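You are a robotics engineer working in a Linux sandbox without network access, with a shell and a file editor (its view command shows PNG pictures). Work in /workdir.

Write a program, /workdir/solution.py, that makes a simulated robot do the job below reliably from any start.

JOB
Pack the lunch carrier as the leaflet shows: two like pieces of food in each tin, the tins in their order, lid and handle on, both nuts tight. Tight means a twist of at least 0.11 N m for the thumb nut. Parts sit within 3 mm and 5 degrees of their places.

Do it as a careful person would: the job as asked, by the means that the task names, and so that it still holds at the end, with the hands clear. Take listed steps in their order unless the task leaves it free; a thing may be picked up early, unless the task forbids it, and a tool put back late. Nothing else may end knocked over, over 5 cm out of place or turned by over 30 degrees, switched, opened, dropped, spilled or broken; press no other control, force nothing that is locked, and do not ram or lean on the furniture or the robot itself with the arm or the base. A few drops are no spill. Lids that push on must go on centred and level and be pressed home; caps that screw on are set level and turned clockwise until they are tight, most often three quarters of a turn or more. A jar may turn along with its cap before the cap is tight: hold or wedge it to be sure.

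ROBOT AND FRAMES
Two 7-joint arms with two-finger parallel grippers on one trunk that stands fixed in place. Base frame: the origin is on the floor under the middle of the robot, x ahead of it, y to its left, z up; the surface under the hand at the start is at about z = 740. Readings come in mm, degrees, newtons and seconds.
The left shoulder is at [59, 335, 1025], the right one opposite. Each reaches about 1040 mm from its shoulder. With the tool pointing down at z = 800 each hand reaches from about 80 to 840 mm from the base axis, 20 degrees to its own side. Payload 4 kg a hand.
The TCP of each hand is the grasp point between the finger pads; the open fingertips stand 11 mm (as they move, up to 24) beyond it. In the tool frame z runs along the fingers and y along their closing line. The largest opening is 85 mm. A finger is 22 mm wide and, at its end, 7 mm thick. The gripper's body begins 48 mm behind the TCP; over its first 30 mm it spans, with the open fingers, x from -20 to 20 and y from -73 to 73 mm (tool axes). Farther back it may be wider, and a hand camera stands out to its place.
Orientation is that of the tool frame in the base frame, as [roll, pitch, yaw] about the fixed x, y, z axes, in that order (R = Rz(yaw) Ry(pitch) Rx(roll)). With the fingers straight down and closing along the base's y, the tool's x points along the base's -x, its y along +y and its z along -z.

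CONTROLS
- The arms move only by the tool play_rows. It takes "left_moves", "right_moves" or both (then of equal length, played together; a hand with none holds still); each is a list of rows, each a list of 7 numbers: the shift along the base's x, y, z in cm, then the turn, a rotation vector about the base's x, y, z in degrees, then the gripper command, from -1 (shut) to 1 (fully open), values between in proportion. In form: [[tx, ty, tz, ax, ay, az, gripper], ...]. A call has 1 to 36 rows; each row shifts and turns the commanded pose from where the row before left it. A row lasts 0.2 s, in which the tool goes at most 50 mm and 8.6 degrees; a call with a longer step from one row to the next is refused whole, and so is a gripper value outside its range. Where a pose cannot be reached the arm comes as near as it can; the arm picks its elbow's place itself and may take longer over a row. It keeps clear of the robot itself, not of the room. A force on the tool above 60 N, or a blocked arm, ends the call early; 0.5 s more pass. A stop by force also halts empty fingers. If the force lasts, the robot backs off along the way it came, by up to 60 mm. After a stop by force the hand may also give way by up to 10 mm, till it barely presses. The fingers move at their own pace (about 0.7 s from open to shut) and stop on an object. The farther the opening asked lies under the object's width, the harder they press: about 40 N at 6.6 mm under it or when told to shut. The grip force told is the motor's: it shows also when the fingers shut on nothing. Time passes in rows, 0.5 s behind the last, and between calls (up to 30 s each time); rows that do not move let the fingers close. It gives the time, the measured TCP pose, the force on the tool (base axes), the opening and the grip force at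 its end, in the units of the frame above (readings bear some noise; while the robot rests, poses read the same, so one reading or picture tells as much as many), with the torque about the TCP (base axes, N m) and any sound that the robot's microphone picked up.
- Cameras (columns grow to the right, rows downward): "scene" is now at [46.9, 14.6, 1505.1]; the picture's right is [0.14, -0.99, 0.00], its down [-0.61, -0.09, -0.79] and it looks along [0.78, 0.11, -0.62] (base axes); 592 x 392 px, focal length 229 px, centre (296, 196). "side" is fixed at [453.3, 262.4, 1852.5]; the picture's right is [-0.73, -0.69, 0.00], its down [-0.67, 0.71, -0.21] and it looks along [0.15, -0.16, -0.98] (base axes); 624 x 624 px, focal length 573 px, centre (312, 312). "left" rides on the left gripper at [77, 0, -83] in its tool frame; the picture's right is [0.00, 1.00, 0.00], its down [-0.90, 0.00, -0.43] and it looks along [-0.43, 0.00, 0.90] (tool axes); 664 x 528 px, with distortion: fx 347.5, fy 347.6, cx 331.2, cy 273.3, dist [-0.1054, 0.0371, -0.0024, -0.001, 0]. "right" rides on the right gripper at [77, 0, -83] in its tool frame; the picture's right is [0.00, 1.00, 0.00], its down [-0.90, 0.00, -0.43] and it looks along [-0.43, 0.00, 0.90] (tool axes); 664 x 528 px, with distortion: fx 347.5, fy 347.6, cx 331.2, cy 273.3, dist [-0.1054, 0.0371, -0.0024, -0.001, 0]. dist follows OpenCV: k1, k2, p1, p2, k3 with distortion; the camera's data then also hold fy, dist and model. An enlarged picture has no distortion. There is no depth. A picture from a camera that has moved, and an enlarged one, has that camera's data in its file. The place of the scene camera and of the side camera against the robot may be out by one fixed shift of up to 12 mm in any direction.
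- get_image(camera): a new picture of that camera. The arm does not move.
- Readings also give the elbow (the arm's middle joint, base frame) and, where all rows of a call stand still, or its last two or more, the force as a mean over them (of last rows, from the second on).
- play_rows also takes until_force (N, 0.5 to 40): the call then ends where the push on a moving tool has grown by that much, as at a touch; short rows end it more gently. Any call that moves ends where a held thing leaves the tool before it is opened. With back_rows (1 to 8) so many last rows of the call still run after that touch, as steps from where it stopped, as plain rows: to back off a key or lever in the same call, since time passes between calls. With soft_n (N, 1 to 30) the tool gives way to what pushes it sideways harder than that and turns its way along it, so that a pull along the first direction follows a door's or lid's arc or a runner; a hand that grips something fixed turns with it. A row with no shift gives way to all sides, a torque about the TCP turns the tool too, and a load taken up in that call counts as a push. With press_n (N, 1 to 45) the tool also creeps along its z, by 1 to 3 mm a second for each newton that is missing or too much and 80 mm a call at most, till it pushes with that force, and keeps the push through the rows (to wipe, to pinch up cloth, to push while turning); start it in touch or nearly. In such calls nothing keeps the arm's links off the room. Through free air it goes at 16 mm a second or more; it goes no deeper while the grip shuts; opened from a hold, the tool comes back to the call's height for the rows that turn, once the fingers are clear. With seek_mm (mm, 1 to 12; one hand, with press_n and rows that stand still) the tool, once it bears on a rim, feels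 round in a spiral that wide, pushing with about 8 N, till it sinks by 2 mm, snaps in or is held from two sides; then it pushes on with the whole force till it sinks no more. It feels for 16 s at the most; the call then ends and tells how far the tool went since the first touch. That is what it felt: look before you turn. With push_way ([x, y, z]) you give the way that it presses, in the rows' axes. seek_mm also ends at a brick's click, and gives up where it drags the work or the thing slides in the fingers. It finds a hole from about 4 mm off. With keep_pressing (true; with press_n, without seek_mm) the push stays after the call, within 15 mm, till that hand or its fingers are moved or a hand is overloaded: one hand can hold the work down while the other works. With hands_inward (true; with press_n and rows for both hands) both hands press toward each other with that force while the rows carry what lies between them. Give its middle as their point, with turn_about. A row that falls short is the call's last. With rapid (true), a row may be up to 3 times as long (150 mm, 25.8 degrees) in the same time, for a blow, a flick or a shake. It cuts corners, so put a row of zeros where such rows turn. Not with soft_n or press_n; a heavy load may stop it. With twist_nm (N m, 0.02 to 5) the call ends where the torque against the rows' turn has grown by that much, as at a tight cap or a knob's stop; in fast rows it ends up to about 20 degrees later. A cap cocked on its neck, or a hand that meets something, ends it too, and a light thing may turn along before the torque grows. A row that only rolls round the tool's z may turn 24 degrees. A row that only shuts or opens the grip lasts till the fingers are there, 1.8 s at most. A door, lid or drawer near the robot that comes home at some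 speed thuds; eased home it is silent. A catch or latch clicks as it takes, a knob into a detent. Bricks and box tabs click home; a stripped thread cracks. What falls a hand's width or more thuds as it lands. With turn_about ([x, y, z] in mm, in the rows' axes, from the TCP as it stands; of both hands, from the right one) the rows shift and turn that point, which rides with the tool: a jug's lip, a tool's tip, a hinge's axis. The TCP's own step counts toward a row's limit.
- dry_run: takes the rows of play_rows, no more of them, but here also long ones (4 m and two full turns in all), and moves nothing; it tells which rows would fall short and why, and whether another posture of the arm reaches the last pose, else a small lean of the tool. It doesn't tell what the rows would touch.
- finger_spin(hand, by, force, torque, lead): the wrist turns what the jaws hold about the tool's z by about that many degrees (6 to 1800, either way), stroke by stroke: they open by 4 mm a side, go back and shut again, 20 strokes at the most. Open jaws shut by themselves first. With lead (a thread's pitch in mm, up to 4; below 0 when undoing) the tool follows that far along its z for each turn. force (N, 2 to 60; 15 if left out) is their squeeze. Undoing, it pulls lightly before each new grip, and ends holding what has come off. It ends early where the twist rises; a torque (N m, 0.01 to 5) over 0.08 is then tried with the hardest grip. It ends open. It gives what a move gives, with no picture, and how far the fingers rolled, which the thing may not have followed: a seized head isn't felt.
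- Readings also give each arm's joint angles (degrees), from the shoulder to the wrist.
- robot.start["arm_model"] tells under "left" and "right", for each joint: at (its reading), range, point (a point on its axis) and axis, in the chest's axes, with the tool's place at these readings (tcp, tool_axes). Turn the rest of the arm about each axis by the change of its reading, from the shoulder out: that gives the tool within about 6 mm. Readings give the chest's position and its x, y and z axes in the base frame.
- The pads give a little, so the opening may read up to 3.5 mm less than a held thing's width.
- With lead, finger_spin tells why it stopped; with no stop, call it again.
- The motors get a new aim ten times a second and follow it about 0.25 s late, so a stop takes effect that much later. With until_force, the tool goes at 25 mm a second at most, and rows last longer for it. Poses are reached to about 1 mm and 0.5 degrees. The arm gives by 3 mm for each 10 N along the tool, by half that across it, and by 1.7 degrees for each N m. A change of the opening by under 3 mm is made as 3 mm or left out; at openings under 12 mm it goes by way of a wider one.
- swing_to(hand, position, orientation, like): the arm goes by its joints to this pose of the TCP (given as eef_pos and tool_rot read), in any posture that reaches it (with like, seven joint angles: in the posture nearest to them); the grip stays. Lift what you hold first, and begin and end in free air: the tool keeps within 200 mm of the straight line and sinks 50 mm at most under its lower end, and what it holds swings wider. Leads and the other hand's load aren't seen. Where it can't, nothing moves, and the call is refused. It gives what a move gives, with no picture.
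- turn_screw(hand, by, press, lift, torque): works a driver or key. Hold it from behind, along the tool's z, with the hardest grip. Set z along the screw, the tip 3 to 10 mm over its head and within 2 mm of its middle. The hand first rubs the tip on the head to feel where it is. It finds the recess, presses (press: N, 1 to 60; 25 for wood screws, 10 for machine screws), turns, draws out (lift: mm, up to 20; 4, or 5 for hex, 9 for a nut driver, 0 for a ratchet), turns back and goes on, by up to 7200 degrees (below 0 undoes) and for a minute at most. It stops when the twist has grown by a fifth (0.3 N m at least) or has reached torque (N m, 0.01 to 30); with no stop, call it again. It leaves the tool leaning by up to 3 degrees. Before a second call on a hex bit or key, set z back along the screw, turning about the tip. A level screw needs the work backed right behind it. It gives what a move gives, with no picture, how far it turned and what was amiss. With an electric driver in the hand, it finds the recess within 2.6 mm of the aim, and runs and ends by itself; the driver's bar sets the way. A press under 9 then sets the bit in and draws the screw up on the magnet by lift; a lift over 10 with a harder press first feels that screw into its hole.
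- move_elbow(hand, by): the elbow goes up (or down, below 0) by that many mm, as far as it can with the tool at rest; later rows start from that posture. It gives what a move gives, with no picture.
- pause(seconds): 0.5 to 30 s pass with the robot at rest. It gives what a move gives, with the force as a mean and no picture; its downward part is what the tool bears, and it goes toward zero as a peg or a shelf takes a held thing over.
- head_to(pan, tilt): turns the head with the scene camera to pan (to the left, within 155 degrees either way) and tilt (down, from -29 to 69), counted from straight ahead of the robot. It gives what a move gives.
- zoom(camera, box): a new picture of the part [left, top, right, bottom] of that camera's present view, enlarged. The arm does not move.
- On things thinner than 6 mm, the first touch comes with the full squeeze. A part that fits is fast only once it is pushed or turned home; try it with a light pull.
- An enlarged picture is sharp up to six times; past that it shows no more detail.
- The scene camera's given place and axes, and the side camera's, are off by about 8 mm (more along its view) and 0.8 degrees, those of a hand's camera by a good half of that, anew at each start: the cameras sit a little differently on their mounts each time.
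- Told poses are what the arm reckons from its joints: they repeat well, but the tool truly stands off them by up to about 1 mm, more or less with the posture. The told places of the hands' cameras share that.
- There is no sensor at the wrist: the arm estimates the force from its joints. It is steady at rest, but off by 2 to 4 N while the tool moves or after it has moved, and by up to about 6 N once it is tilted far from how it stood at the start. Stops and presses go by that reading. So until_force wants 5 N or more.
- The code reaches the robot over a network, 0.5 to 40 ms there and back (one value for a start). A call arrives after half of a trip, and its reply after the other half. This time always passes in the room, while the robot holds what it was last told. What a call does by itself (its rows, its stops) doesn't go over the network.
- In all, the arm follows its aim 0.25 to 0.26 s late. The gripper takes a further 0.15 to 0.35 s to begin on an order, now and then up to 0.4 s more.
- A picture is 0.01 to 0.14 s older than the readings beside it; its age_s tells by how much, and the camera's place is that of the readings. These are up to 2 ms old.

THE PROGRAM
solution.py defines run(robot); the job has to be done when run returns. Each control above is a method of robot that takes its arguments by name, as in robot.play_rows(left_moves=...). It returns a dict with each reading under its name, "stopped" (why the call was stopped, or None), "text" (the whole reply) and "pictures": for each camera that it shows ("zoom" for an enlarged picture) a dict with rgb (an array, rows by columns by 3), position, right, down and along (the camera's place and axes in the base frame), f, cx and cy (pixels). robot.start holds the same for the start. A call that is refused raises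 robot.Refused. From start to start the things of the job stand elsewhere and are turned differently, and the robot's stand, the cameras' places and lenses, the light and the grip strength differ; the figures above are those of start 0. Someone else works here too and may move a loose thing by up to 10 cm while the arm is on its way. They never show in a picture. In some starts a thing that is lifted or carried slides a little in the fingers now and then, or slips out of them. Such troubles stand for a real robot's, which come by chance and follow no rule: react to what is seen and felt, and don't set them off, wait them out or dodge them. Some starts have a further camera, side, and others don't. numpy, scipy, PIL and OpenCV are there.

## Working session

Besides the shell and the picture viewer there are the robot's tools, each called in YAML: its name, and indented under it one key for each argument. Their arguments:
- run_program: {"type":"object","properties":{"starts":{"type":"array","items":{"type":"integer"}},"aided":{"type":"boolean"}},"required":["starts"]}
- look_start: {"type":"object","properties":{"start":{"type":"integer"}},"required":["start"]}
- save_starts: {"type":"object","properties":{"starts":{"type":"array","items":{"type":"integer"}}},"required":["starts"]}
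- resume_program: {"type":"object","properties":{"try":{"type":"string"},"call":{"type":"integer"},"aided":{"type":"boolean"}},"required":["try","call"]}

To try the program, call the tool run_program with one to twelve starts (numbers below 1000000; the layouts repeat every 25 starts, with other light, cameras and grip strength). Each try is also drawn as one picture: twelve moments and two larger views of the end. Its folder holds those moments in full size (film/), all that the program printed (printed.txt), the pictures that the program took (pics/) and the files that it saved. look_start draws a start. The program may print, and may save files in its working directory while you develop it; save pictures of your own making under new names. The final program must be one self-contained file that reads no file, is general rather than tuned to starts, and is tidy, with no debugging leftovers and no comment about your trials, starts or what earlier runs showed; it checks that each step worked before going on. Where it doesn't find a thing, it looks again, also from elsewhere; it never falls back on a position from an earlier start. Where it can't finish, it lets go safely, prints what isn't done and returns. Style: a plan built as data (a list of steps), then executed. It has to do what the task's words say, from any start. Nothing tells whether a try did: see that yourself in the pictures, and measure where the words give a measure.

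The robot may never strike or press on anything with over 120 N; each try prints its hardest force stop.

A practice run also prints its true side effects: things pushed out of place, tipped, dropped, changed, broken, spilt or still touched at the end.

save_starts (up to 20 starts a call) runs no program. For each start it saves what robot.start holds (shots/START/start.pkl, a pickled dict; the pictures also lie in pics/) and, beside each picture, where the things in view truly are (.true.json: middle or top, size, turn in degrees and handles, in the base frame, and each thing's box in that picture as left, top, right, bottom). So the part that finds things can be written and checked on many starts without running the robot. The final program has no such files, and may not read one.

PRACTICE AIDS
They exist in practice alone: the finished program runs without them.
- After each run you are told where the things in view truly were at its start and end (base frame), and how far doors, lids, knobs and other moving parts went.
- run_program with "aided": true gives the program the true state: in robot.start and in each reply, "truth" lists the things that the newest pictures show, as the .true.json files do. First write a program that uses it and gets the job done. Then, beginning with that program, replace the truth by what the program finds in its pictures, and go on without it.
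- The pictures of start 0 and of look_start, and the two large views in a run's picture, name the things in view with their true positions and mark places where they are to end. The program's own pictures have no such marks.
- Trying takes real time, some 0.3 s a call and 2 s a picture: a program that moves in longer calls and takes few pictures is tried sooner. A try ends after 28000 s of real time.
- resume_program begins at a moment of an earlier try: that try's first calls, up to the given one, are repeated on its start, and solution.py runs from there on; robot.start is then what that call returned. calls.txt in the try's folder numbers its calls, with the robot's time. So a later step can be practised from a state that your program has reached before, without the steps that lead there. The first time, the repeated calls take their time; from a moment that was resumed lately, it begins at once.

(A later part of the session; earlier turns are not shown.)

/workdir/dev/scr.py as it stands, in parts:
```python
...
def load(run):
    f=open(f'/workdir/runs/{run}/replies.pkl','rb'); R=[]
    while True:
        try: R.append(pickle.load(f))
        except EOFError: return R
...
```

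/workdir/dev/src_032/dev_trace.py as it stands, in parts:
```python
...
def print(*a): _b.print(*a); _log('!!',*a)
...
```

```bash
cd /workdir && sed -n 331,620p src/p7*; cat src/dev_trace.py; cat dev/x_tight.py; cat build.sh
```

```text
        arm.move(raised(tool, entry + 4))
        arm.feel(raised(tool, max(entry - 10, -3)), force=force, step=2)
        self.look(arm)
        height = thing.frame[2, 3] - goal[2, 3]
        if height < entry - 3 and tilt_of(thing.frame) < 3 and entry > 10:
            arm.feel(raised(arm.tool, -height - 2), force=force + 2, step=5)
            self.look(arm)
            height = thing.frame[2, 3] - goal[2, 3]
        return height < 2.5 and tilt_of(thing.frame) < 4

    def sits(self, thing, seat, views):
        """Whether the views show a part at its seat, or as near to it as it is to be got."""
        bench, kind = self.bench, thing.kind
        guess = levelled(thing.frame, (bench.carrier.frame @ seat)[2, 3])
        frame, quality = settle(kind.shape, views, guess, kind.standing)
        if kind not in FOODS:
            frame, quality = fit(kind.shape, views, frame, (2, 2, 2, 2, 2, kind.standing[5]))
        bench.seats[thing] = seat
        is_seen = bench.confirm(bench.carrier, views) and quality > 0.45
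        error = inv(thing.frame) @ frame
        tolerance = 8 if kind in FOODS and thing.placings > 2 else 2.5
        if is_seen and norm(place_of(error)) < tolerance and tilt_of(error) < 2.5:
            return True
        del bench.seats[thing]
        thing.frame, thing.is_lost = frame if is_seen else guess, not is_seen
        return False

    def inspect(self, arm, thing, seat):
        """Looks whether a part that has been let go sits at its seat, and notes it as packed."""
        thing.placings, thing.wound = thing.placings + 1, 0
        arm.move(raised(arm.tool, 45))
        views, height = [arm.view()], self.bench.top() + 75
        for x, y in ((0, 0), *LOOKOUTS[:2]):
            point = place_of(thing.frame) + (0.6 * x, 0.6 * y, 0)
            arm.travel(overlook(arm, arm.tool, point, height), height)
            views.append(arm.view())
            if self.sits(thing, seat, views):
                return
        raise Trouble(f"the {thing.name} does not sit right")

    # Steps

    def pack(self, name, seat):
        """Brings a loose part of this name to its seat on the carrier."""
        bench = self.bench
        arm = next((arm for arm in self.arms if arm.load), None)
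        if arm is None:
            goal = bench.carrier.frame @ seat
            thing = min((thing for thing in bench.loose if thing.name == name),
                        key=lambda thing: (not thing.is_lost, apart(thing.frame, goal)))
            arm = self.take(thing, goal)
        thing = arm.load
        entry = {TIN: ROD_TOP - EAR_UNDERSIDE - seat[2, 3], HANDLE: ROD_TOP - seat[2, 3],
                 NUT: ROD_TOP - seat[2, 3], LID: LID_SPIGOT}.get(thing.kind, TIN_HEIGHT - TIN_FLOOR)
        for number, (x, y) in enumerate(NUDGES):
            if number < 3:
                rest, far = self.bring(arm, seat)
            self.aim(arm, rest, entry, far)
            if thing.kind is NUT and number < 3:
                self.sound(arm, bench.carrier.frame @ rest, entry)
            nudge = pose(arm.tool[:3, :3] @ (x, y, 0) * (1, 1, 0))
            if self.lower(arm, nudge @ bench.carrier.frame @ rest, entry):
                self.let_go(arm)
                self.inspect(arm, thing, seat)
                return
        self.put_aside(arm)
        raise Trouble(f"the {thing.name} does not go in")

    def draw_near(self):
        """Slides the carrier by its tin to where both hands can work on it."""
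        bench, carrier = self.bench, self.bench.carrier
        target = work_spot(bench, self.turner, self.helper)
        for nut in [thing for thing in bench.loose if thing.kind is NUT]:
            holder = next((arm for arm in self.arms if arm.load is nut), None)
            if holder or nut.is_lost or is_in_the_way([nut.frame], carrier.frame, target)[0]:
                goal = place_aside(bench, nut, target, self.turner)
                self.set_down(holder or self.take(nut, goal), goal)
        for is_last in [False] * 4 + [True]:
            skew = wrap(yaw_of(target) - yaw_of(carrier.frame), 180)
            if apart(carrier.frame, target) < 12 and abs(skew) < 8:
                return
            if is_last:
                raise Trouble("the carrier does not come along")
            self.slide(target)

    def slide(self, target):
        bench, carrier, tin = self.bench, self.bench.carrier, self.bench.packed(TIN)[-1]
        arm, tool = self.approach(tin, lambda: choose_slide(self.arms, bench, tin, target))
        self.grasp(arm, tin, tool)
        arm.feel(*raised(slide_tools(arm, bench, tool, target), 2), force=25, step=8)
        arm.move(raised(arm.tool, tool[2, 3] - arm.tool[2, 3]))
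        bench.note(carrier, levelled(arm.tool @ inv(tool) @ carrier.frame, carrier.frame[2, 3]))
        arm.set_jaws(TIN.jaws.release)
        arm.travel(overlook(arm, arm.tool, place_of(carrier.frame), TRAVEL_HEIGHT))
        self.find(arm, carrier, arm.view())

    # Nuts

    def stroke(self, nut):
        """The first and last tool pose of a clockwise stroke that keeps clear of the handle."""
        arm = self.turner
        outward = bearing(place_of(nut.frame) - place_of(self.bench.carrier.frame))
        angles = outward + np.arange(HALF_STROKE, -HALF_STROKE - 1, -2)
        tools = pointing(place_of(nut.frame) + (0, 0, NUT_GRIP), angles)
        able = (np.abs(arm.twist(tools) - 180) < TWIST_SPAN + 8) & (arm.overreach(tools) < 0)
        if able.sum() < 15:
            raise Trouble("the nut is out of reach")
        return tools[able][[0, -1]]

    def gauge(self, nut, height=0):
        """Looks from both ends of the stroke; returns how far the nut stands over its seat."""
        arm, bench, carrier = self.turner, self.bench, self.bench.carrier
        shape, views = bench.carrier_kind().shape, []
        for end in (1, 0):
            tool = raised(self.stroke(nut)[end], height)
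            if not arm.is_at(tool):
                arm.move(tool, turn=20)
            views.append(arm.view())
            top, quality = settle(nut_shape, views, nut.frame, (5, 5, 1, FIXED, FIXED, FIXED))
            guess = pose((place_of(top) - place_of(nut.frame)) * (1, 1, 0)) @ carrier.frame
            turns = turned(guess, np.outer(np.arange(-30, 5), (0, 0, 1)), place_of(top))
            frame, merit = fit(shape, views, best_of(shape, views, turns, 0.8),
                               (1, 1, 1, FIXED, FIXED, 2))
            if min(quality, merit) < 0.4:
                raise Trouble("the nut is not where it was")
            bench.seats[nut] = inv(frame) @ top
            bench.note(carrier, frame)
        return nut.frame[2, 3] - TABLE - NUT_SEAT

    def reach_for(self, nut):
        """Puts the open fingers round a nut; returns how far that stands over its seat."""
        arm, carrier = self.turner, self.bench.carrier
        self.use(arm)
        arm.rise()
        arm.opening = NUT.jaws.release
        middle = place_of(raised(carrier.frame, NUT_SEAT))
        arm.travel(overlook(arm, self.stroke(nut)[1], middle, TRAVEL_HEIGHT + 20))
        self.find(arm, carrier, arm.view())
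        arm.travel(raised(self.stroke(nut)[1], 30))
        gap = self.gauge(nut, 30)
        if arm.feel(self.stroke(nut)[0], force=7):
            raise Trouble("the fingers met something by the nut")
        return gap

    def turn(self, nut, squeeze, is_near, balks):
        """One stroke. `balks` counts how often in a row the twist has ended the turning."""
        arm, (first, last) = self.turner, self.stroke(nut)
        if norm(place_of(first) - place_of(arm.tool)) > 0.8:
            arm.move(first)
        arm.set_jaws(squeeze)
        if abs(arm.gap - NUT.jaws.width) > 2.5:
            raise Trouble("the fingers did not close on the nut")
        while balks < 3 and (left := wrap(yaw_of(arm.tool) - yaw_of(last))) > 8:
            yaw = yaw_of(arm.tool)
            rows = arm.rows([raised(last, -PITCH * left / 360)], 1, 5 if is_near else 14)
            has_balked = arm.play(rows, twist_nm=TIGHT_TWIST * (1 if is_near else 2))
            progress = wrap(yaw - yaw_of(arm.tool))
            nut.wound += progress
            balks = (balks if progress < 25 else 0) + bool(has_balked)
            if not has_balked:
                break
        arm.set_jaws(NUT.jaws.release)
        return balks

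    def nut_on(self, side):
        return next(nut for nut in self.bench.packed(NUT) if self.bench.seats[nut][0, 3] * side > 0)

    def run_down(self, side):
        """Turns a nut down to just over its seat."""
        nut = self.nut_on(side)
        gap, balks = self.reach_for(nut), 0
        for _ in range(40):
            if gap < 0.3 or gap < 2 and (nut.wound > RUN_DOWN or balks >= 3):
                return
            if balks >= 3:
                raise Trouble("the nut is stuck above its seat")
            balks = self.turn(nut, NUT.jaws.squeeze, gap < 1.8 or balks > 0, balks)
            gap = self.gauge(nut)
        raise Trouble("the nut does not run down")

    def tighten(self):
        """Gives the nuts a stroke each in turn, until three strokes running end at a tight one."""
        tight = 0
        for side in SIDES * 7:
            nut = self.nut_on(side)
            self.reach_for(nut)
            balks = self.turn(nut, TIGHT_SQUEEZE, True, 0)
            tight = tight + 1 if self.gauge(nut) < 2 and balks >= 3 else 0
            if tight == 3:
                return
        raise Trouble("the nuts do not come tight")

    # Clearing up

    def finish(self):
        for arm in self.arms:
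            self.park(arm)

    def recover(self):
        """Brings the hands up and finds out what they still hold."""
        for arm in self.arms:
            if arm.load:
                arm.move(*arm.ladder(arm.tool, self.carrying_height(arm)))
                with suppress(Trouble):
                    self.look(arm)
            if not (arm.load or arm.is_parked):
                if arm.reading("finger_force") > LEAST_HOLD:
                    arm.set_jaws(min(arm.gap + 10, FULL_OPENING))
                self.reset(arm)

    def retire(self):
        """Puts down what is held and takes the hands away."""
        with suppress(Trouble):
            self.recover()
        for arm in self.arms:
            with suppress(Trouble):
                if arm.load:
                    self.use(arm)
                    self.put_aside(arm)
                self.park(arm)


@dataclass(frozen=True)
class Step:
    title: str
    action: Callable
    arguments: tuple = ()


def packing(name, x=0, y=0, z=0):
    return Step(f"pack the {name}", Packer.pack, (name, pose((x, y, z))))


def filling(food, tier):
    height = FRAME_TOP + TIN_HEIGHT * tier + TIN_FLOOR
    return [packing(food, y=29 * side, z=height) for side in SIDES]


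PLAN = [
    Step("find the parts", Packer.survey),
    packing("green tin", z=FRAME_TOP),
    Step("draw the carrier near", Packer.draw_near),
    *filling("vine leaf", 0),
    packing("red tin", z=FRAME_TOP + TIN_HEIGHT),
    *filling("kibbeh", 1),
    packing("yellow tin", z=FRAME_TOP + 2 * TIN_HEIGHT),
    *filling("biscuit", 2),
    packing("lid", z=121),
    packing("handle", z=131),
    packing("nut", x=ROD_X, z=NUT_ON_ROD),
    Step("run the first nut down", Packer.run_down, (1,)),
    packing("nut", x=-ROD_X, z=NUT_ON_ROD),
    Step("run the second nut down", Packer.run_down, (-1,)),
    Step("tighten both nuts", Packer.tighten),
    Step("take the hands away", Packer.finish),
]
ATTEMPTS = 8


def run(robot):
    packer = Packer(robot)
    for number, step in enumerate(PLAN):
        for attempt in range(ATTEMPTS):
            try:
                if attempt:
                    packer.recover()
                step.action(packer, *step.arguments)
                break
            except Trouble as trouble:
                print(f"{step.title}: {trouble}")
        else:
            packer.retire()
            print("Not done: " + "; ".join(step.title for step in PLAN[number:]))
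            return
    print("The lunch carrier is packed.")
_fit=fit; _run=run; _R=[None]; _P=[None]
_NAMES={'tin_shape':' tin','frame_shape':'frame','lid_shape':'lid','handle_shape':'handle','nut_shape':'nut','shape':'frame','rods_shape':'frame','near_rod':'frame'}
import sys as _sys
def _s(T): return f'{np.round(place_of(T),1)} y{yaw_of(T):.1f} t{tilt_of(T):.1f}'
def fit(shape,views,guess,spread,*a):
    f,q=_fit(shape,views,guess,spread,*a); who=_sys._getframe(1).f_code.co_name
    k=1
    while who in('confirm','settle','sits'): k+=1; who=_sys._getframe(k).f_code.co_name
    if who not in('locate','calibrate','try_rest'):
        nm=_NAMES.get(shape.__name__); d=inv(guess)@f
        ts=[t for n,l in _R[0].truth.items() for t in l if (nm in n if nm else any(w in n for w in('vine','kibbeh','biscuit')))]
        tr=''
        if ts:
            h=lambda t:(t['foot_top_z'][1]-t['foot_top_z'][0])/2
            t=min(ts,key=lambda t:norm(np.array(t['centre'])-carried(f,np.array([[0,0,h(t)]]))[0]))
            e=carried(f,np.array([[0,0,h(t) if t['tilt']<3 else {' tin':20,'handle':31,'lid':14.5,'nut':8}.get(nm,11)]]))[0]-t['centre']
            tr=f"| err {e} yaw {wrap(yaw_of(f)-t['yaw'],180):.1f} ttilt {t['tilt']}"
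        _log(f'     {who} {shape.__name__[:6]} v{len(views)} q{q:.2f} {_s(f)} d{place_of(d)}{turn_of(d)}',tr)
    return f,q
_ranked=ranked; _ct=choose_turn
def _near(name,p):
    key={'nut':'thumb nut'}.get(name,name); ts=[t for n,l in _R[0].truth.items() for t in l if key in n]
    t=min(ts,key=lambda t:norm(p-t['centre']),default=None)
    return t and (t['centre'],t['tilt'])
def ranked(s):
    s=list(s); fr=_sys._getframe(1)
    if fr.f_code.co_name=='rummage':
        th=fr.f_locals['thing']; s.sort(key=lambda x:-x[0]); c=lambda f:carried(f,np.array([[0,0,th.kind.height/2]]))[0]
        _log('XX  rummage',th.name,f'#{_R[0].n}',[(round(float(q),2),*c(f).round().astype(int).tolist(),round(slant_of(f))) for q,f in s[:3]],'true',_near(th.name,c(s[0][1] if s else th.frame)))
    return _ranked(s)
def choose_turn(arms,b,th,d):
    arm,jaws,pick,put=_ct(arms,b,th,d); sg=lambda T:round(tilt_of(T)*np.sign(T[2,0]))
    _log(f'XX  turn #{_R[0].n} {arm.side[0]} w{jaws.width} {sg(pick)} tw{arm.twist(pick)-180:.0f} -> {sg(put)} tw{arm.twist(put)-180:.0f} {place_of(put).round()} left {slant_of(put@inv(pick)@th.frame):.0f}')
    return arm,jaws,pick,put
def print(*a): _b.print(*a); _log('!!',*a)
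def _step(step):
    def act(p,*a):
        _P[0]=p; _log(f'== {step.title} #{_R[0].n} t{_R[0].t} cpu{_time.process_time():.0f}'); return step.action(p,*a)
    return Step(step.title,act,step.arguments)
PLAN=[_step(s) for s in PLAN][:_LAST]
def run(robot):
    _R[0]=robot if isinstance(robot,_Rec) else _Rec(robot)
    try: _run(_R[0])
    except Exception: _log(_tb.format_exc()); _b.print(_tb.format_exc()[-600:])
    _log(f'== end #{_R[0].n} t{_R[0].t} cpu{_time.process_time():.0f}')
def _probe(p):
    arm=p.turner; nut=p.nut_on(-1); p.reach_for(nut)
    def state(tag):
        arm.snap(); T=_R[0].truth; c=T['carrier frame'][0]; n=min(T['thumb nut'],key=lambda t:norm(place_of(arm.tool)-t['centre']))
        _log('XX',tag,'tool %.1f'%yaw_of(arm.tool),'carrier',c['yaw'],'rel',(n['yaw']-c['yaw'])%360,'g',arm.gap,arm.reading('finger_force'),[l for l in arm.link.readings['text'].split('\n') if 'sound' in l or 'crack' in l])
    state('open'); arm.set_jaws(0); state('shut')
    for thr in (0.15,0.2,0.25,0.3,0.4,0.6):
        st=arm.play([[0,0,0,0,0,-3]]*4,twist_nm=thr); state(f'{thr} {bool(st)}')
    arm.set_jaws(33); p.finish()
PLAN.append(_step(Step('probe',_probe)))
_run1=run
def run(robot):
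    global TIGHT_SQUEEZE
    TIGHT_SQUEEZE=(16,18)[int(abs(robot.start['left_eef_pos'][0])*10)%2]; _log('XX squeeze',TIGHT_SQUEEZE); _run1(robot)
#!/bin/bash
# build.sh [final | N]: N = number of plan steps to run, with tracing
cd /workdir
python3 - "$1" <<'PY'
import sys,glob
parts=[open(f).read().strip('\n') for f in sorted(glob.glob('src/p[0-9]_*.py'))]
s='\n\n\n'.join(parts)+'\n'
if sys.argv[1]!='final': s+=open('src/dev_rec.py').read()+f'_LAST={sys.argv[1] or 99}\n'+open('src/dev_trace.py').read()
open('solution.py','w').write(s)
PY
python3 -m py_compile solution.py; rm -rf __pycache__
```

```bash
cd /workdir && cat dev/lg.sh; ls runs/033_start73; grep -n "^==\|^!!" runs/033_start73/log.txt | cut -c1-150 | tail -32; cat src/dev_rec.py
```

```text
#!/bin/bash
# lg.sh run from-pattern [lines]
sed -n "/$2/,\$p" /workdir/runs/$1/log.txt | grep -v '^     follow.*| err \[ *-\?[0-2]\.[0-9]* *-\?[0-2]\.[0-9]* *-\?[0-3]\.' | sed -E 's/\["?.?stopped in row ([0-9]+) \([a-z]+ hand\): (the force on the tool changed|the held thing left)[^]]*\]/STOP\1 \2/; s/\{.until_force.: ([0-9]+)\}/uf\1/; s/ Tz [-0-9.]+//; s/ j7 [-0-9.]+//; s/ +/ /g; s/-0\.([] ])/0\1/g; s/ 0\. / 0 /g' | cut -c1-170 | head -${3:-40}
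calls.txt
film
film.png
log.txt
pics
printed.txt
replies.pkl
solution.py
153:== pack the vine leaf #133 t218.8 cpu25
192:== pack the vine leaf #157 t251.6 cpu26
230:== pack the red tin #182 t286.8 cpu27
268:== pack the kibbeh #208 t326.2 cpu29
303:== pack the kibbeh #233 t359.1 cpu30
346:!! pack the kibbeh: the kibbeh does not sit right
349:== pack the kibbeh #266 t406.0 cpu32
382:== pack the yellow tin #290 t435.5 cpu33
419:== pack the biscuit #316 t469.5 cpu35
453:== pack the biscuit #341 t501.1 cpu36
486:== pack the lid #366 t535.5 cpu37
522:== pack the handle #390 t565.3 cpu38
561:== pack the nut #416 t601.9 cpu43
601:== run the first nut down #444 t635.5 cpu44
825:== pack the nut #615 t865.1 cpu49
851:!! pack the nut: the nut did not meet the rod
855:== pack the nut #635 t901.2 cpu49
869:!! pack the nut: the nut did not meet the rod
873:== pack the nut #644 t911.9 cpu50
887:!! pack the nut: the nut did not meet the rod
891:== pack the nut #653 t921.4 cpu51
905:!! pack the nut: the nut did not meet the rod
909:== pack the nut #662 t930.8 cpu51
923:!! pack the nut: the nut did not meet the rod
927:== pack the nut #671 t940.2 cpu52
941:!! pack the nut: the nut did not meet the rod
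945:== pack the nut #680 t949.6 cpu53
959:!! pack the nut: the nut did not meet the rod
963:== pack the nut #689 t959.2 cpu53
977:!! pack the nut: the nut did not meet the rod
989:!! Not done: pack the nut; run the second nut down; tighten both nuts; take the hands away; probe
990:== end #704 t980.5 cpu54


# ---- development harness
import pickle as _pickle, builtins as _b, time as _time, traceback as _tb
np.set_printoptions(precision=1, suppress=True, linewidth=220)
_LOG = open('log.txt', 'w')
def _log(*a): _b.print(*a, file=_LOG, flush=True)
class _Rec:
    def __init__(s, robot):
        s.r = robot; s.start = robot.start; s.Refused = robot.Refused; s.n = 0; s.f = open('replies.pkl', 'wb'); s.truth = {}; s.t = 0; s.keep('start', {}, robot.start)
    def keep(s, name, k, o):
        d = dict(o); d['pictures'] = {c: {a: b for a, b in p.items() if a != 'rgb'} for c, p in (o.get('pictures') or {}).items()}
        _pickle.dump((s.n, name, k, d), s.f); s.f.flush(); s.t = o.get('time_s', s.t)
        new = {}
        for t in o.get('truth') or []: new.setdefault(t['name'], []).append(t)
        s.truth = new if o.get('pictures') else s.truth
    def __getattr__(s, name):
        def f(**k):
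            s.n += 1
            if s.t > 1900: raise TimeoutError('watchdog')
            try: o = getattr(s.r, name)(**k)
            except s.Refused as e: _log(f'  #{s.n} {name} REFUSED {e}'); raise
            s.keep(name, k, o)
            if name != 'get_image' and 'left_eef_pos' in o:
                h = k.get('hand') or ('left' if 'left_moves' in k else 'right')
                extra = [l for l in o['text'].split('\n') if not l.startswith(('left', 'right', 'time_s', 'chest', 'head'))]
                opt = {a: b for a, b in k.items() if not a.endswith('moves') and name == 'play_rows'}
                _log(f"  #{s.n} {h[0]} {o['time_s']} n{len(k.get(h + '_moves', []))}", *[np.array(o[h + '_' + a]) for a in ('eef_pos', 'tool_rot', 'force')], 'Tz', o[h + '_torque'][2], 'g', o[h + '_finger_gap'], o[h + '_finger_force'], 'j7', o[h + '_joint angles'][6], opt or '', extra or '')
            return o
        return f
```

```bash
cd /workdir && sed -n 825,872p runs/033_start73/log.txt | sed -E 's/ Tz [-0-9.]+//; s/ j7 [-0-9.]+//; s/ +/ /g' | cut -c1-200; echo; sed -n 561,600p runs/033_start73/log.txt | sed -E 's/ Tz [-0-9.]+//; s/ j7 [-0-9.]+//; s/ +/ /g' | cut -c1-200 | tail -26; cat dev/off.py
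```

```text
== pack the nut #615 t865.1 cpu49
 #616 l 866.8 n5 [597.2 -10.8 999.4] [179.8 0. 102.1] [-1. -1.6 -0.1] g 33.1 0.0 
 #617 l 872.6 n24 [ 749.6 46. 1000.3] [179.8 -35. -29.9] [-2.8 -5. -0.5] g 42.0 0.0 
 follow nut_sh v1 q0.95 [869. -24.4 740. ] y-0.0 t0.0 d[ 0.5 -0.3 0. ][-0. -0. -0.] | err [ 1. -0.4 0. ] yaw 6.0 ttilt 0
 #619 l 876.0 n13 [860. -19.8 813. ] [-179.8 -35.2 -30.2] [-1.8 -3.5 -0.2] g 42.0 0.0 
 approach nut_sh v1 q0.91 [868.3 -24.6 740. ] y150.0 t0.0 d[0.5 0.5 0. ][-0. -0. -0.] | err [ 0.3 -0.6 0. ] yaw -24.0 ttilt 0
 approach nut_sh v2 q0.92 [868.4 -24.5 740. ] y150.0 t0.0 d[-0.1 -0.1 0. ][ 0. -0. -0.] | err [ 0.4 -0.5 0. ] yaw -24.0 ttilt 0
 #621 l 879.2 n12 [860.9 -19.7 767.6] [179.9 -34.9 -30. ] [-1.9 -4.5 0.2] g 42.0 0.0 {'until_force': 7} 
 #622 l 884.9 n2 [860.8 -19.7 767.9] [179.9 -34.8 -30. ] [-1.6 -3.1 1.3] g 23.2 6.0 
 #623 l 885.7 n1 [860.8 -19.7 767.9] [179.9 -34.8 -30. ] [-1.8 -3.1 1.3] g 23.2 5.1 
 #624 l 886.4 n1 [860.8 -19.7 767.9] [179.9 -34.8 -30. ] [-1.8 -3.2 1.3] g 23.2 5.6 
 #625 l 887.2 n1 [860.8 -19.7 767.9] [179.9 -34.8 -30. ] [-1.7 -3.2 1.2] g 23.2 5.5 
 #626 l 888.5 n4 [860.6 -19.5 792.2] [179.9 -34.8 -30. ] [-2. -3.9 -0.7] g 23.2 5.7 
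 look nut_sh v1 q0.76 [868.2 -24. 764.7] y150.1 t0.1 d[0.2 0.1 0.4][-0. -0. -0.] | err [0.2 0. 0.7] yaw -22.9 ttilt 0
 look nut_sh v1 q0.77 [868.3 -24.1 766.7] y150.1 t0.1 d[ 0.1 0.1 -0.1][-0. 0. 0.] | err [ 0.3 -0.1 2.7] yaw -22.9 ttilt 0
 #628 l 893.6 n22 [668.6 174.6 978.3] [-179.8 -35. -103. ] [-0.5 -3.4 1.3] g 23.2 6.0 
 look nut_sh v1 q0.93 [666.7 165.8 950.9] y77.3 t0.4 d[0.2 0. 0.5][-0. -0. -0.] | err [ 0.7 -0.1 -0.1] yaw -22.7 ttilt 0
 look nut_sh v1 q0.94 [666.8 166.5 952.8] y77.3 t2.7 d[-0. 0.1 -0. ][-0. 0. 0.] | err [0.7 0.1 1.8] yaw -22.7 ttilt 0
 follow shape v1 q0.81 [631.9 54.5 739.6] y-118.2 t0.0 d[ 0. 0.3 -0.2][-0. 0. -0.] | err [ 0.9 -1.5 -0.4] yaw -1.2 ttilt 0
 #630 l 895.9 n8 [669.7 129. 924.6] [ 180. -34.6 -103.3] [-0.6 -3.1 0.1] g 23.2 6.4 
 look nut_sh v1 q0.92 [667.7 120.5 897.1] y76.8 t0.2 d[0.2 0. 0.4][-0. -0. -0.] | err [0.7 0.5 0.1] yaw -23.2 ttilt 0
 look nut_sh v1 q0.92 [668. 121.6 898.9] y76.8 t5.1 d[-0.1 0. -0.2][-0. -0. 0.] | err [0.8 1. 1.8] yaw -23.2 ttilt 0
 aim shape v2 q0.81 [631.9 54.6 739.7] y-118.3 t0.0 d[-0.2 -0.1 0.1][-0. 0. -0.1] | err [ 0.9 -1.4 -0.3] yaw -1.3 ttilt 0
 aim near_r v2 q0.73 [631.8 54.3 739.7] y-118.3 t0.0 d[0.4 0.1 0. ][-0. 0. -0.] | err [ 0.8 -1.7 -0.3] yaw -1.3 ttilt 0
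 #632 l 897.1 n2 [664.1 130.1 926.3] [ 179.4 -34.8 -102.9] [-0.5 -3.9 1.3] g 23.2 5.3 
 #633 l 899.9 n11 [664.2 129.3 904.7] [-179.6 -35.2 -103.5] [ 0.2 -7.1 4.4] g 23.2 5.7 {'until_force': 7} 
!! pack the nut: the nut did not meet the rod
 #634 l 901.2 n4 [664.4 130.4 977.8] [-179.7 -35. -103.4] [-0.4 -4.4 0.1] g 23.2 6.0 
 look nut_sh v1 q0.01 [662.6 122.1 949.9] y76.9 t0.5 d[ 0.6 0. -0. ][-0. 0.1 0. ] | err [ 1.6 4.1 -8.1] yaw -28.1 ttilt 41
 look nut_sh v1 q0.38 [659.9 110.4 947.9] y76.9 t6.3 d[-0.5 -0. -0.1][ 0. -0. 0.] | err [ -0.9 -6.7 -10.1] yaw -28.1 ttilt 41
== pack the nut #635 t901.2 cpu49
 look nut_sh v1 q0.40 [660. 110.4 947.8] y76.9 t6.3 d[ 0. -0. -0.1][0. 0. 0.] | err [ -0.9 -6.7 -10.2] yaw -28.1 ttilt 41
 look nut_sh v1 q0.62 [659.7 109. 940.4] y76.9 t12.2 d[-0.3 -0.1 0. ][ 0. -0. -0.] | err [ -1. -7.4 -17.8] yaw -28.1 ttilt 41
 #637 l 904.4 n12 [630. 146.5 991.9] [179.8 -22.7 -58.4] [-1.1 -3.5 -0.8] g 23.2 5.8 
 look nut_sh v1 q0.57 [637. 135.2 950.6] y121.6 t0.1 d[ 0.1 -0. 0. ][0. 0. 0.] | err [ 2. -2.8 -18.4] yaw -33.4 ttilt 53
 look nut_sh v1 q0.65 [636.7 135.5 943.7] y121.7 t4.8 d[-0.1 0. 0.1][-0. -0.1 0. ] | err [ 1.4 -1.9 -25.3] yaw -33.3 ttilt 53
 follow shape v1 q0.77 [632. 54.9 739.8] y-118.1 t0.0 d[-0.6 -0.1 0.1][-0. 0. 0.1] | err [ 1. -1.1 -0.2] yaw -1.1 ttilt 0
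 #639 l 906.5 n7 [659.7 132.3 939.6] [180. -23.1 -58.1] [-1. -3.8 -0.8] g 23.2 6.4 
 look nut_sh v1 q0.60 [667.1 120.8 898.5] y122.0 t0.3 d[ 0. -0. 0.][0. 0. 0.] | err [ 2.1 -2.2 -18.5] yaw -33.0 ttilt 53
 look nut_sh v1 q0.70 [666.8 121.1 891.5] y122.1 t5.2 d[-0.1 0. 0. ][-0. -0.1 0. ] | err [ 1.4 -1.3 -25.5] yaw -32.9 ttilt 53
 aim shape v2 q0.76 [632. 55. 740.] y-118.1 t0.0 d[-0.1 -0.1 0.2][-0. 0. 0.] | err [ 1. -1. -0.] yaw -1.1 ttilt 0
 aim near_r v2 q0.69 [631.5 56.7 740. ] y-118.1 t0.0 d[ 0.3 0.3 -0. ][-0. 0. -0.] | err [ 0.5 0.7 -0. ] yaw -1.1 ttilt 0
 #641 l 907.8 n2 [654.6 131.4 939.6] [179.7 -22.4 -58. ] [-0.3 -3.8 -1. ] g 23.2 5.3 
 #642 l 910.5 n11 [655.2 131.5 919.3] [-180. -23.2 -58.1] [-1.9 -3.8 0.4] g 23.2 5.6 {'until_force': 7} 
!! pack the nut: the nut did not meet the rod
 #643 l 911.9 n4 [655.6 131.4 991.8] [-180. -23.1 -58.1] [-2. -3. -0.5] g 23.2 5.6 
 look nut_sh v1 q0.52 [662.9 119.9 950.6] y122.1 t0.3 d[ 0.1 -0. -0. ][0. 0. 0.] | err [ 1.9 -3. -18.4] yaw -32.9 ttilt 53
 look nut_sh v1 q0.59 [663.1 119.7 946.2] y122.1 t5.2 d[-0.2 0. 0.1][-0. -0.1 -0. ] | err [ 1.7 -2.7 -22.9] yaw -32.9 ttilt 53

 look nut_sh v1 q0.62 [520.9 190.8 770.1] y-134.5 t5.1 d[-0.4 -0. 0.2][ 0. -0.1 -0. ] | err [1.4 1.3 5. ] yaw -21.5 ttilt 1
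 #429 r 620.9 n15 [576.3 -29.8 978.6] [-180. -22.2 47.4] [ 1.2 -0.2 -0.1] g 23.2 21.4 
 look nut_sh v1 q0.71 [580.9 -24.7 951.1] y-132.7 t0.2 d[-0.6 -0. 0.1][ 0. -0.1 -0. ] | err [-0.1 0.3 0.1] yaw -21.7 ttilt 1
 look nut_sh v1 q0.72 [580.2 -25.5 950.1] y-132.7 t2.9 d[-0. -0. 0.1][ 0. -0. -0.] | err [-0.5 -0.2 -0.9] yaw -21.7 ttilt 1
 follow shape v1 q0.75 [630.9 56.4 739.7] y-117.8 t0.0 d[ 0.3 0. -0.1][-0. -0. -0.1] | err [-0.1 -0.6 -0.3] yaw 0.2 ttilt 0
 follow nut_sh v1 q0.94 [868.5 -24.1 740. ] y-0.0 t0.0 d[-0. -0.2 0. ][ 0. -0. -0.] | err [ 0.5 -0.1 0. ] yaw 6.0 ttilt 0
 #431 r 623.0 n7 [591.7 -14.9 925.3] [-180. -22.1 47.4] [ 0.3 -2.1 -1.4] g 23.2 21.8 
 look nut_sh v1 q0.70 [596.2 -9.8 897.8] y-132.6 t0.2 d[-0.6 -0. 0.1][ 0. -0.1 -0. ] | err [ 0.3 0.2 -0.2] yaw -21.6 ttilt 1
 look nut_sh v1 q0.71 [595. -11.2 896.6] y-132.6 t5.9 d[-0.1 -0. -0.1][0. 0. 0.] | err [-0.4 -0.6 -1.5] yaw -21.6 ttilt 1
 aim shape v2 q0.79 [630.9 56.6 739.4] y-117.8 t0.0 d[-0.1 -0.1 -0.3][ 0. -0. -0.] | err [-0.1 -0.4 -0.6] yaw 0.2 ttilt 0
 aim near_r v2 q0.61 [631.4 56.1 739.4] y-117.8 t0.0 d[ 0.2 -0.8 0. ][ 0. 0. -0.] | err [ 0.4 -0.9 -0.6] yaw 0.2 ttilt 0
 #433 r 624.4 n2 [595.5 -19.1 925.9] [179.6 -21.9 47.1] [ 0. 0.2 -1.3] g 23.2 21.7 
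 #434 r 626.8 n11 [595.9 -19.3 914.1] [180. -22.4 47.4] [ 0.2 -0.3 0.8] g 23.2 21.2 {'until_force': 7} ["stopped in row 9 (right hand): the force on the tool changed by as much as was asked; the comma
 #435 r 627.7 n2 [595.8 -19.2 918.1] [180. -22.4 47.4] [ 0. 0.6 -0.7] g 23.2 21.7 
 look nut_sh v1 q0.66 [600.2 -14.3 889.3] y-132.6 t0.2 d[-0.1 0. 0.3][-0. -0.2 -0. ] | err [-0.8 -0.3 -1.2] yaw -21.6 ttilt 1
 look nut_sh v1 q0.68 [600.4 -14. 891.2] y-132.6 t0.6 d[-0.1 -0. -0.1][0. 0.1 0. ] | err [-0.5 0. 0.7] yaw -21.6 ttilt 1
 #437 r 628.8 n2 [592.2 -14.6 918.5] [179.5 -22.2 47.6] [ 0.8 0.9 -1.1] g 23.2 21.8 
 #438 r 630.7 n7 [591.2 -15.2 908.5] [179.9 -22.5 47.1] [-0.7 0.8 4.2] g 23.2 22.0 {'until_force': 9} 
 look nut_sh v1 q0.79 [595.8 -10.3 879.7] y-133.0 t0.2 d[-0.2 0.1 0.3][-0. -0.2 -0. ] | err [-0.2 -0.3 -1.3] yaw -22.0 ttilt 0
 look nut_sh v1 q0.79 [596.2 -9.8 881.8] y-133.0 t0.4 d[-0.1 0. -0. ][-0. -0. -0.] | err [0.2 0.2 0.8] yaw -22.0 ttilt 0
 #440 r 632.1 n2 [591.3 -15.4 906.1] [-179.9 -22.3 47.1] [1.2 0.8 0.6] g 33.6 0.0 
 #441 r 633.3 n3 [591.6 -15.5 950.9] [-179.9 -22.3 47.1] [ 1.5 -0.7 -0.5] g 33.6 0.0 
 #443 r 635.5 n8 [ 553.3 -56.5 1007.6] [-179.9 -22.3 47.1] [ 1.1 -0.1 -0.3] g 33.6 0.0 
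 inspect nut_sh v2 q0.92 [596. -10. 880.4] y-133.1 t0.0 d[-0.3 -0.1 0. ][ 0. -0. -0.] | err [-0. 0. -0.6] yaw -22.1 ttilt 0
 inspect nut_sh v2 q0.92 [596. -10. 880.6] y-133.1 t0.1 d[-0. 0. 0.2][ 0. -0.1 -0. ] | err [-0. 0. -0.4] yaw -22.1 ttilt 0
 inspect shape v2 q0.84 [631. 56. 739.1] y-117.9 t0.0 d[ 0.2 -0.4 -0.3][-0. -0. -0.] | err [-0. -1. -0.9] yaw 0.1 ttilt 0
"""offline access to recorded runs"""
import sys, os, glob, pickle, json, time
src=''.join(open(f).read() for f in sorted(glob.glob('/workdir/src/p[0-9]_*.py')))
exec(compile(src,'sol','exec'))
np.set_printoptions(precision=2,suppress=True,linewidth=220)
class Run:
    def __init__(s,d):
        s.d=d if d.startswith('/') else '/workdir/runs/'+d; s.rep={}; s.read={}
        f=open(s.d+'/replies.pkl','rb'); last=None
        while True:
            try: n,name,k,o=pickle.load(f)
            except Exception: break
            if 'left_eef_pos' in o: last=o
            s.rep[n]=(name,k,o); s.read[n]=last
        s.link=type('L',(),{})(); s.arms={h:Arm(s.link,h) for h in('left','right')}
        fs=sorted((f for f in glob.glob(s.d+'/pics/*.png') if not os.path.basename(f).startswith('000')),key=lambda f:int(os.path.basename(f).split('_')[0])); s.file=dict(zip([n for n in s.rep if n and s.rep[n][2]['pictures']],fs))
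        s.start=int(s.d.split('start')[-1])
    def pics(s,h=None): return [n for n,(name,k,o) in s.rep.items() if name=='get_image' and k['camera'] in ((h,) if h else ('left','right'))]
    def reply(s,n):
        name,k,o=s.rep[n]; o=dict(o); o['pictures']={c:dict(p,rgb=cv2.imread(s.file[n])[...,::-1].copy()) for c,p in o['pictures'].items()} if n else {}
        return o
    def arm(s,n): return s.arms[s.rep[n][1]['camera']]
    def snap(s,n):
        s.link.readings=s.read[n]; s.link.call=lambda *a,**k: s.reply(n); return s.arm(n).snap()
    def view(s,n): return s.arm(n).view(s.snap(n))
    def calibrate(s,count={'left':6,'right':4}):
        for h in count: s.arms[h].calibrate([s.snap(n) for n in s.pics(h)[:count[h]]])
    def layout(s):
        out={}
        for f in glob.glob(f'/workdir/shots/{s.start%25}/pics/*.true.json'):
            for t in json.load(open(f))['things']: out[t['name'],tuple(t['centre'])]=t
        return list(out.values())
def draw(view,items,zoom=1,crop=None):
    im=view.rgb[...,::-1].copy(); im[view.clear==0]=im[view.clear==0]*0.7+(50,0,0)
    im=cv2.resize(im,None,fx=zoom,fy=zoom,interpolation=cv2.INTER_CUBIC)
    for shape,T,*c in items:
        e=shape(view.eye(T)); uv=view.project(carried(T,e[:,:3]))
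        for a in uv[view.shows(uv)]: cv2.circle(im,tuple(np.round(((a+.5)*zoom-.5)*8).astype(int)),8,c[0] if c else (0,255,0),-1,cv2.LINE_AA,3)
    if crop is not None:
        u,v=((view.project(np.array(crop[0],float))+.5)*zoom).astype(int); w=crop[1]; im=cv2.copyMakeBorder(im,w,w,w,w,cv2.BORDER_CONSTANT)[v:v+2*w,u:u+2*w]
    return im
def tile(ims,cols,out='/workdir/dev/m1.png'):
    ims=list(ims)
    while len(ims)%cols: ims.append(np.zeros_like(ims[0]))
    cv2.imwrite(out,np.vstack([np.hstack(ims[i:i+cols]) for i in range(0,len(ims),cols)]))
def show(T): return f'{place_of(T)} yaw {yaw_of(T):.1f} tilt {tilt_of(T):.1f}'
```

```bash
cd /workdir && f(){ sed -E 's/ Tz [-0-9.]+//; s/ j7 [-0-9.]+//; s/\["?.?stopped in row ([0-9]+) \([a-z]+ hand\): (the force on the tool changed|the held thing left).*/STOP\1/; s/ +/ /g' | cut -c1-${1:-170}; }; grep -n "^==\|^!!" runs/033_start68/log.txt | cut -c1-120 | tail -22; n=$(grep -n "did not meet" runs/033_start68/log.txt | head -1 | cut -d: -f1); sed -n "$((n-18)),$((n+8))p" runs/033_start68/log.txt | f; cat dev/t43.py; python3 dev/t43.py 033 | head -40
```

```text
481:== pack the handle #359 t522.7 cpu35
519:== pack the nut #385 t558.7 cpu39
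547:!! pack the nut: the nut did not meet the rod
551:== pack the nut #405 t588.8 cpu40
566:!! pack the nut: the nut did not meet the rod
571:== pack the nut #415 t600.1 cpu41
603:!! pack the nut: the nut cannot be brought to its place as it is held
606:== pack the nut #436 t625.5 cpu42
644:== run the first nut down #463 t659.8 cpu43
876:== pack the nut #641 t878.1 cpu48
983:!! pack the nut: the nut does not go in
986:== pack the nut #710 t961.0 cpu51
1011:!! pack the nut: the nut did not meet the rod
1015:== pack the nut #729 t991.1 cpu52
1029:!! pack the nut: the nut did not meet the rod
1033:== pack the nut #738 t1000.7 cpu53
1060:== run the second nut down #755 t1018.7 cpu54
1287:== tighten both nuts #929 t1242.5 cpu58
1451:== take the hands away #1060 t1450.2 cpu63
1453:== probe #1061 t1455.2 cpu63
1480:!! The lunch carrier is packed.
1481:== end #1085 t1481.7 cpu63
 #393 r 574.9 n1 [532. 132.8 768. ] [179.9 -21.8 44.8] [ 0.3 -0.4 1.5] g 23.1 5.0 
 #394 r 575.7 n1 [532. 132.8 768. ] [179.9 -21.8 44.8] [ 0.3 -0.4 1.4] g 23.1 4.8 
 #395 r 576.4 n1 [532. 132.8 768. ] [179.9 -21.8 44.8] [ 0.3 -0.4 1.4] g 23.1 4.7 
 #396 r 577.7 n4 [532. 132.7 793.9] [179.9 -21.8 44.8] [0.6 0.1 0.3] g 23.1 5.1 
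 look nut_sh v1 q0.64 [536.3 137. 766.1] y-135.0 t0.1 d[0.1 0.1 0.2][-0. -0.1 -0. ] | err [ 0.3 -0. 0.1] yaw -68.0 ttilt 0
 look nut_sh v1 q0.64 [535.7 136.4 765.8] y-135.0 t2.9 d[ 0.1 0.1 -0. ][-0. 0. 0.] | err [ 0. -0.3 -0.2] yaw -68.0 ttilt 0
 #398 r 581.1 n14 [587.3 -9.7 978.4] [-180. -22. 63.9] [ 0.5 -0.7 0.9] g 23.1 4.8 
 look nut_sh v1 q0.76 [590. -4.1 950.7] y-115.9 t0.2 d[ 0.1 -0. 0.3][ 0. -0.1 -0. ] | err [-0. -0.1 1.2] yaw -67.9 ttilt 1
 look nut_sh v1 q0.78 [589.2 -5.6 950.1] y-115.9 t5.7 d[-0. 0. -0.2][-0. 0.1 0. ] | err [-0.4 -0.9 0.6] yaw -67.9 ttilt 1
 follow shape v1 q0.78 [632.7 33.3 739.9] y64.2 t0.0 d[ 0.2 -0.1 -0.3][ 0. -0. 0.1] | err [-0.3 -0.7 -0.1] yaw 0.2 ttilt 0
 follow nut_sh v1 q0.96 [580.1 205.5 740. ] y165.2 t0.0 d[ 0. -0.2 0. ][-0. -0. -0.] | err [0.1 0.5 0. ] yaw 51.2 ttilt 0
 #400 r 583.6 n9 [662.7 95.5 926. ] [180. -21.8 63.9] [ 0.9 -0.1 0.9] g 23.1 5.2 
 look nut_sh v1 q0.69 [665.4 101. 898.3] y-115.9 t0.1 d[0.1 0.1 0.3][-0. -0.1 -0. ] | err [-0.6 -0. 0.3] yaw -67.9 ttilt 0
 look nut_sh v1 q0.69 [665. 100.2 898. ] y-115.9 t2.9 d[0.1 0.1 0.1][-0. -0. -0.] | err [-0.8 -0.4 -0. ] yaw -67.9 ttilt 0
 aim shape v2 q0.78 [632.6 33.3 739.9] y64.2 t0.0 d[-0. 0. -0.][ 0. -0. 0.] | err [-0.4 -0.7 -0.1] yaw 0.2 ttilt 0
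 aim near_r v2 q0.57 [632.6 33. 739.9] y64.2 t0.0 d[-0.2 -0. 0. ][-0. -0. -0.] | err [-0.4 -1. -0.1] yaw 0.2 ttilt 0
 #402 r 584.8 n2 [667.6 92.6 926.6] [180. -21.8 63.9] [0.9 0.2 0.8] g 23.1 5.3 
 #403 r 587.5 n11 [667.9 92.7 908.2] [179.8 -22.2 63.9] [0.9 0.2 4.5] g 22.8 4.6 {'until_force': 7} 
!! pack the nut: the nut did not meet the rod
 #404 r 588.8 n4 [667.9 92.5 975.1] [179.9 -22. 64. ] [0. 0.2 0.2] g 22.8 4.7 
 look nut_sh v1 q0.35 [670.3 97.5 947.1] y-115.8 t0.3 d[ 0.7 0. -0. ][-0. 0.1 0. ] | err [ 0.3 -0.5 -6.4] yaw -67.8 ttilt 1
 look nut_sh v1 q0.68 [669.8 96.3 951.8] y-115.8 t5.9 d[0.2 0.1 0.4][-0. -0.1 -0. ] | err [ 0.2 -1. -1.8] yaw -67.8 ttilt 1
== pack the nut #405 t588.8 cpu40
 look nut_sh v1 q0.68 [669.8 96.3 952. ] y-115.8 t6.0 d[-0. 0. 0.3][-0. -0.1 -0. ] | err [ 0.2 -0.9 -1.5] yaw -67.8 ttilt 1
 look nut_sh v1 q0.69 [671. 98.7 955.6] y-115.8 t0.2 d[ 0.2 0.1 -0.1][-0. 0.1 0. ] | err [1. 0.6 2.1] yaw -67.8 ttilt 1
 #407 r 591.3 n9 [571.3 -10.3 973. ] [179.8 -28.1 64.1] [0.7 0.8 1.5] g 22.8 4.7 
 look nut_sh v1 q0.79 [574.3 -4.3 950.6] y-115.8 t0.2 d[-0.1 -0. 0.3][ 0. -0.1 -0. ] | err [-0.7 -0.3 -1.4] yaw -67.8 ttilt 5
import sys,re,numpy as np
sys.path.insert(0,'dev')
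from scr import load,wrap
for d in sys.argv[1:]:
    R=load(d); F={}
    for n,name,k,o in R:
        if name=='play_rows' and 'left_moves' in k and 22<o['left_finger_gap']<26 and 895<o['left_eef_pos'][2]<912:
            F.setdefault((round((k['left_moves'][0][6]+1)*42.5),'flat' if o['left_finger_gap']<23.5 else 'corner'),[]).append(o['left_finger_force'])
    print(d,' '.join(f'{k[0]}{k[1][0]}:{np.min(v):.0f}-{np.median(v):.0f}-{np.max(v):.0f}' for k,v in sorted(F.items())))Traceback (most recent call last):
  File "/workdir/dev/t43.py", line 5, in <module>
    R=load(d); F={}
  File "/workdir/dev/scr.py", line 3, in load
    f=open(f'/workdir/runs/{run}/replies.pkl','rb'); R=[]
FileNotFoundError: [Errno 2] No such file or directory: '/workdir/runs/033/replies.pkl'
```

```bash
cd /workdir && export OMP_NUM_THREADS=1; python3 dev/t43.py $(ls runs | grep "^033_") | cut -c1-220; python3 - <<'E'
import sys; sys.path.insert(0,'dev')
from scr import load
import numpy as np, glob, os
# finger forces at pick-ups of nuts (z<800, gap 22-26), per run
for d in sorted(glob.glob('runs/03[23]_start*')):
    R=load(os.path.basename(d)); out=[]; prev=None
    for n,name,k,o in R:
        if name!='play_rows': continue
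        h='left' if 'left_moves' in k else 'right'
        order=round((k[h+'_moves'][0][6]+1)*42.5,1)
        if order in(20,19.1,18.2) and 22.5<o[h+'_finger_gap']<26 and o[h+'_eef_pos'][2]<790 and len(k[h+'_moves'])==2:
            out.append(f"{h[0]}{order}:{o[h+'_finger_gap']}/{o[h+'_finger_force']}")
    print(os.path.basename(d),*out)
E
```

```text
033_start62 20c:17-18-18 20f:16-17-18
033_start63 0c:32-33-33 0f:33-33-33 16c:26-32-33 16f:27-28-29 20c:18-21-22 20f:17-19-20
033_start64 0f:39-40-40 16c:31-39-40 16f:34-37-39 20c:19-23-27 20f:16-19-20
033_start65 0c:23-24-24 18c:21-23-24 18f:18-19-20 20c:17-18-19 20f:15-16-18
033_start66 0c:41-42-42 18c:38-41-41 18f:31-35-37 20c:20-25-28 20f:18-20-22
033_start67 
033_start68 0c:20-21-21 0f:21-21-21 18c:18-20-21 18f:17-18-18 20c:19-20-21 20f:17-19-21
033_start69 0c:33-33-33 0f:32-33-33 18c:22-32-32 18f:18-19-21 20c:18-19-22 20f:17-19-19
033_start70 0c:39-40-40 0f:40-40-40 18c:23-24-24 18f:21-22-22 20c:17-19-20 20f:16-18-20
033_start71 0c:25-25-25 0f:25-25-25 18c:19-21-25 18f:17-18-21 20c:18-19-20 20f:16-17-18
033_start72 20c:17-21-24 20f:17-18-18
033_start73 20c:20-21-21 20f:6-19-20
032_start50 l20.0:23.9/18.2 l20.0:23.2/17.6 l20.0:24.4/18.5
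032_start51 l20.0:24.7/19.3 l20.0:24.7/19.9 l20.0:24.4/19.0 l20.0:24.7/19.4
032_start52 r20.0:24.8/23.9 r20.0:24.8/23.3 r20.0:24.8/23.8 l20.0:23.3/19.1
032_start53 l20.0:24.8/18.9 l20.0:23.2/18.1 l20.0:24.8/19.2 l20.0:24.4/19.3 l20.0:24.8/18.5
032_start54 l20.0:24.0/18.0 l20.0:24.9/15.7 l20.0:23.1/15.9
032_start55 r20.0:24.4/17.4 l20.0:24.8/17.2
032_start56 l20.0:23.1/16.8 l20.0:23.1/16.7 l20.0:23.1/16.5 l20.0:24.9/17.1
032_start57 l20.0:24.1/18.5 l20.0:24.8/18.0
032_start58 l20.0:24.8/18.2 l20.0:24.8/18.4 l20.0:24.4/18.0 l20.0:23.3/18.9
032_start59 l20.0:23.0/20.8 r20.0:25.0/22.7
032_start60 l20.0:23.3/17.7 l20.0:23.3/18.2 l20.0:24.5/17.0
032_start61 l20.0:24.8/16.4 r20.0:23.1/18.4 l20.0:24.4/18.4
033_start62 r20.0:23.2/17.1 l20.0:24.9/18.2
033_start63 l20.0:25.3/22.0 l20.0:23.9/19.0
033_start64 l20.0:23.0/19.1 l20.0:23.0/18.5 l20.0:23.0/18.8 l20.0:23.0/19.6
033_start65 l20.0:23.2/17.9 l20.0:24.8/18.3 l20.0:24.8/18.5
033_start66 l20.0:24.0/23.3 l20.0:24.0/23.5 l20.0:24.9/27.5
033_start67 l20.0:24.0/17.6
033_start68 l20.0:24.8/19.7 r20.0:23.1/4.7 r20.0:22.8/4.8 l20.0:24.8/19.5 r20.0:23.1/19.9 r20.0:23.1/4.7
033_start69 l20.0:23.2/18.4 l20.0:24.9/18.8 l20.0:23.2/19.0
033_start70 l20.0:24.8/19.5 l20.0:24.8/19.0
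033_start71 l20.0:24.8/19.4 l20.0:24.8/19.1
033_start72 l20.0:24.5/17.5 l20.0:24.5/17.7 l20.0:23.2/18.3 l20.0:24.8/21.3
033_start73 l20.0:24.8/21.8 r20.0:23.2/21.8 l20.0:23.2/6.0
```

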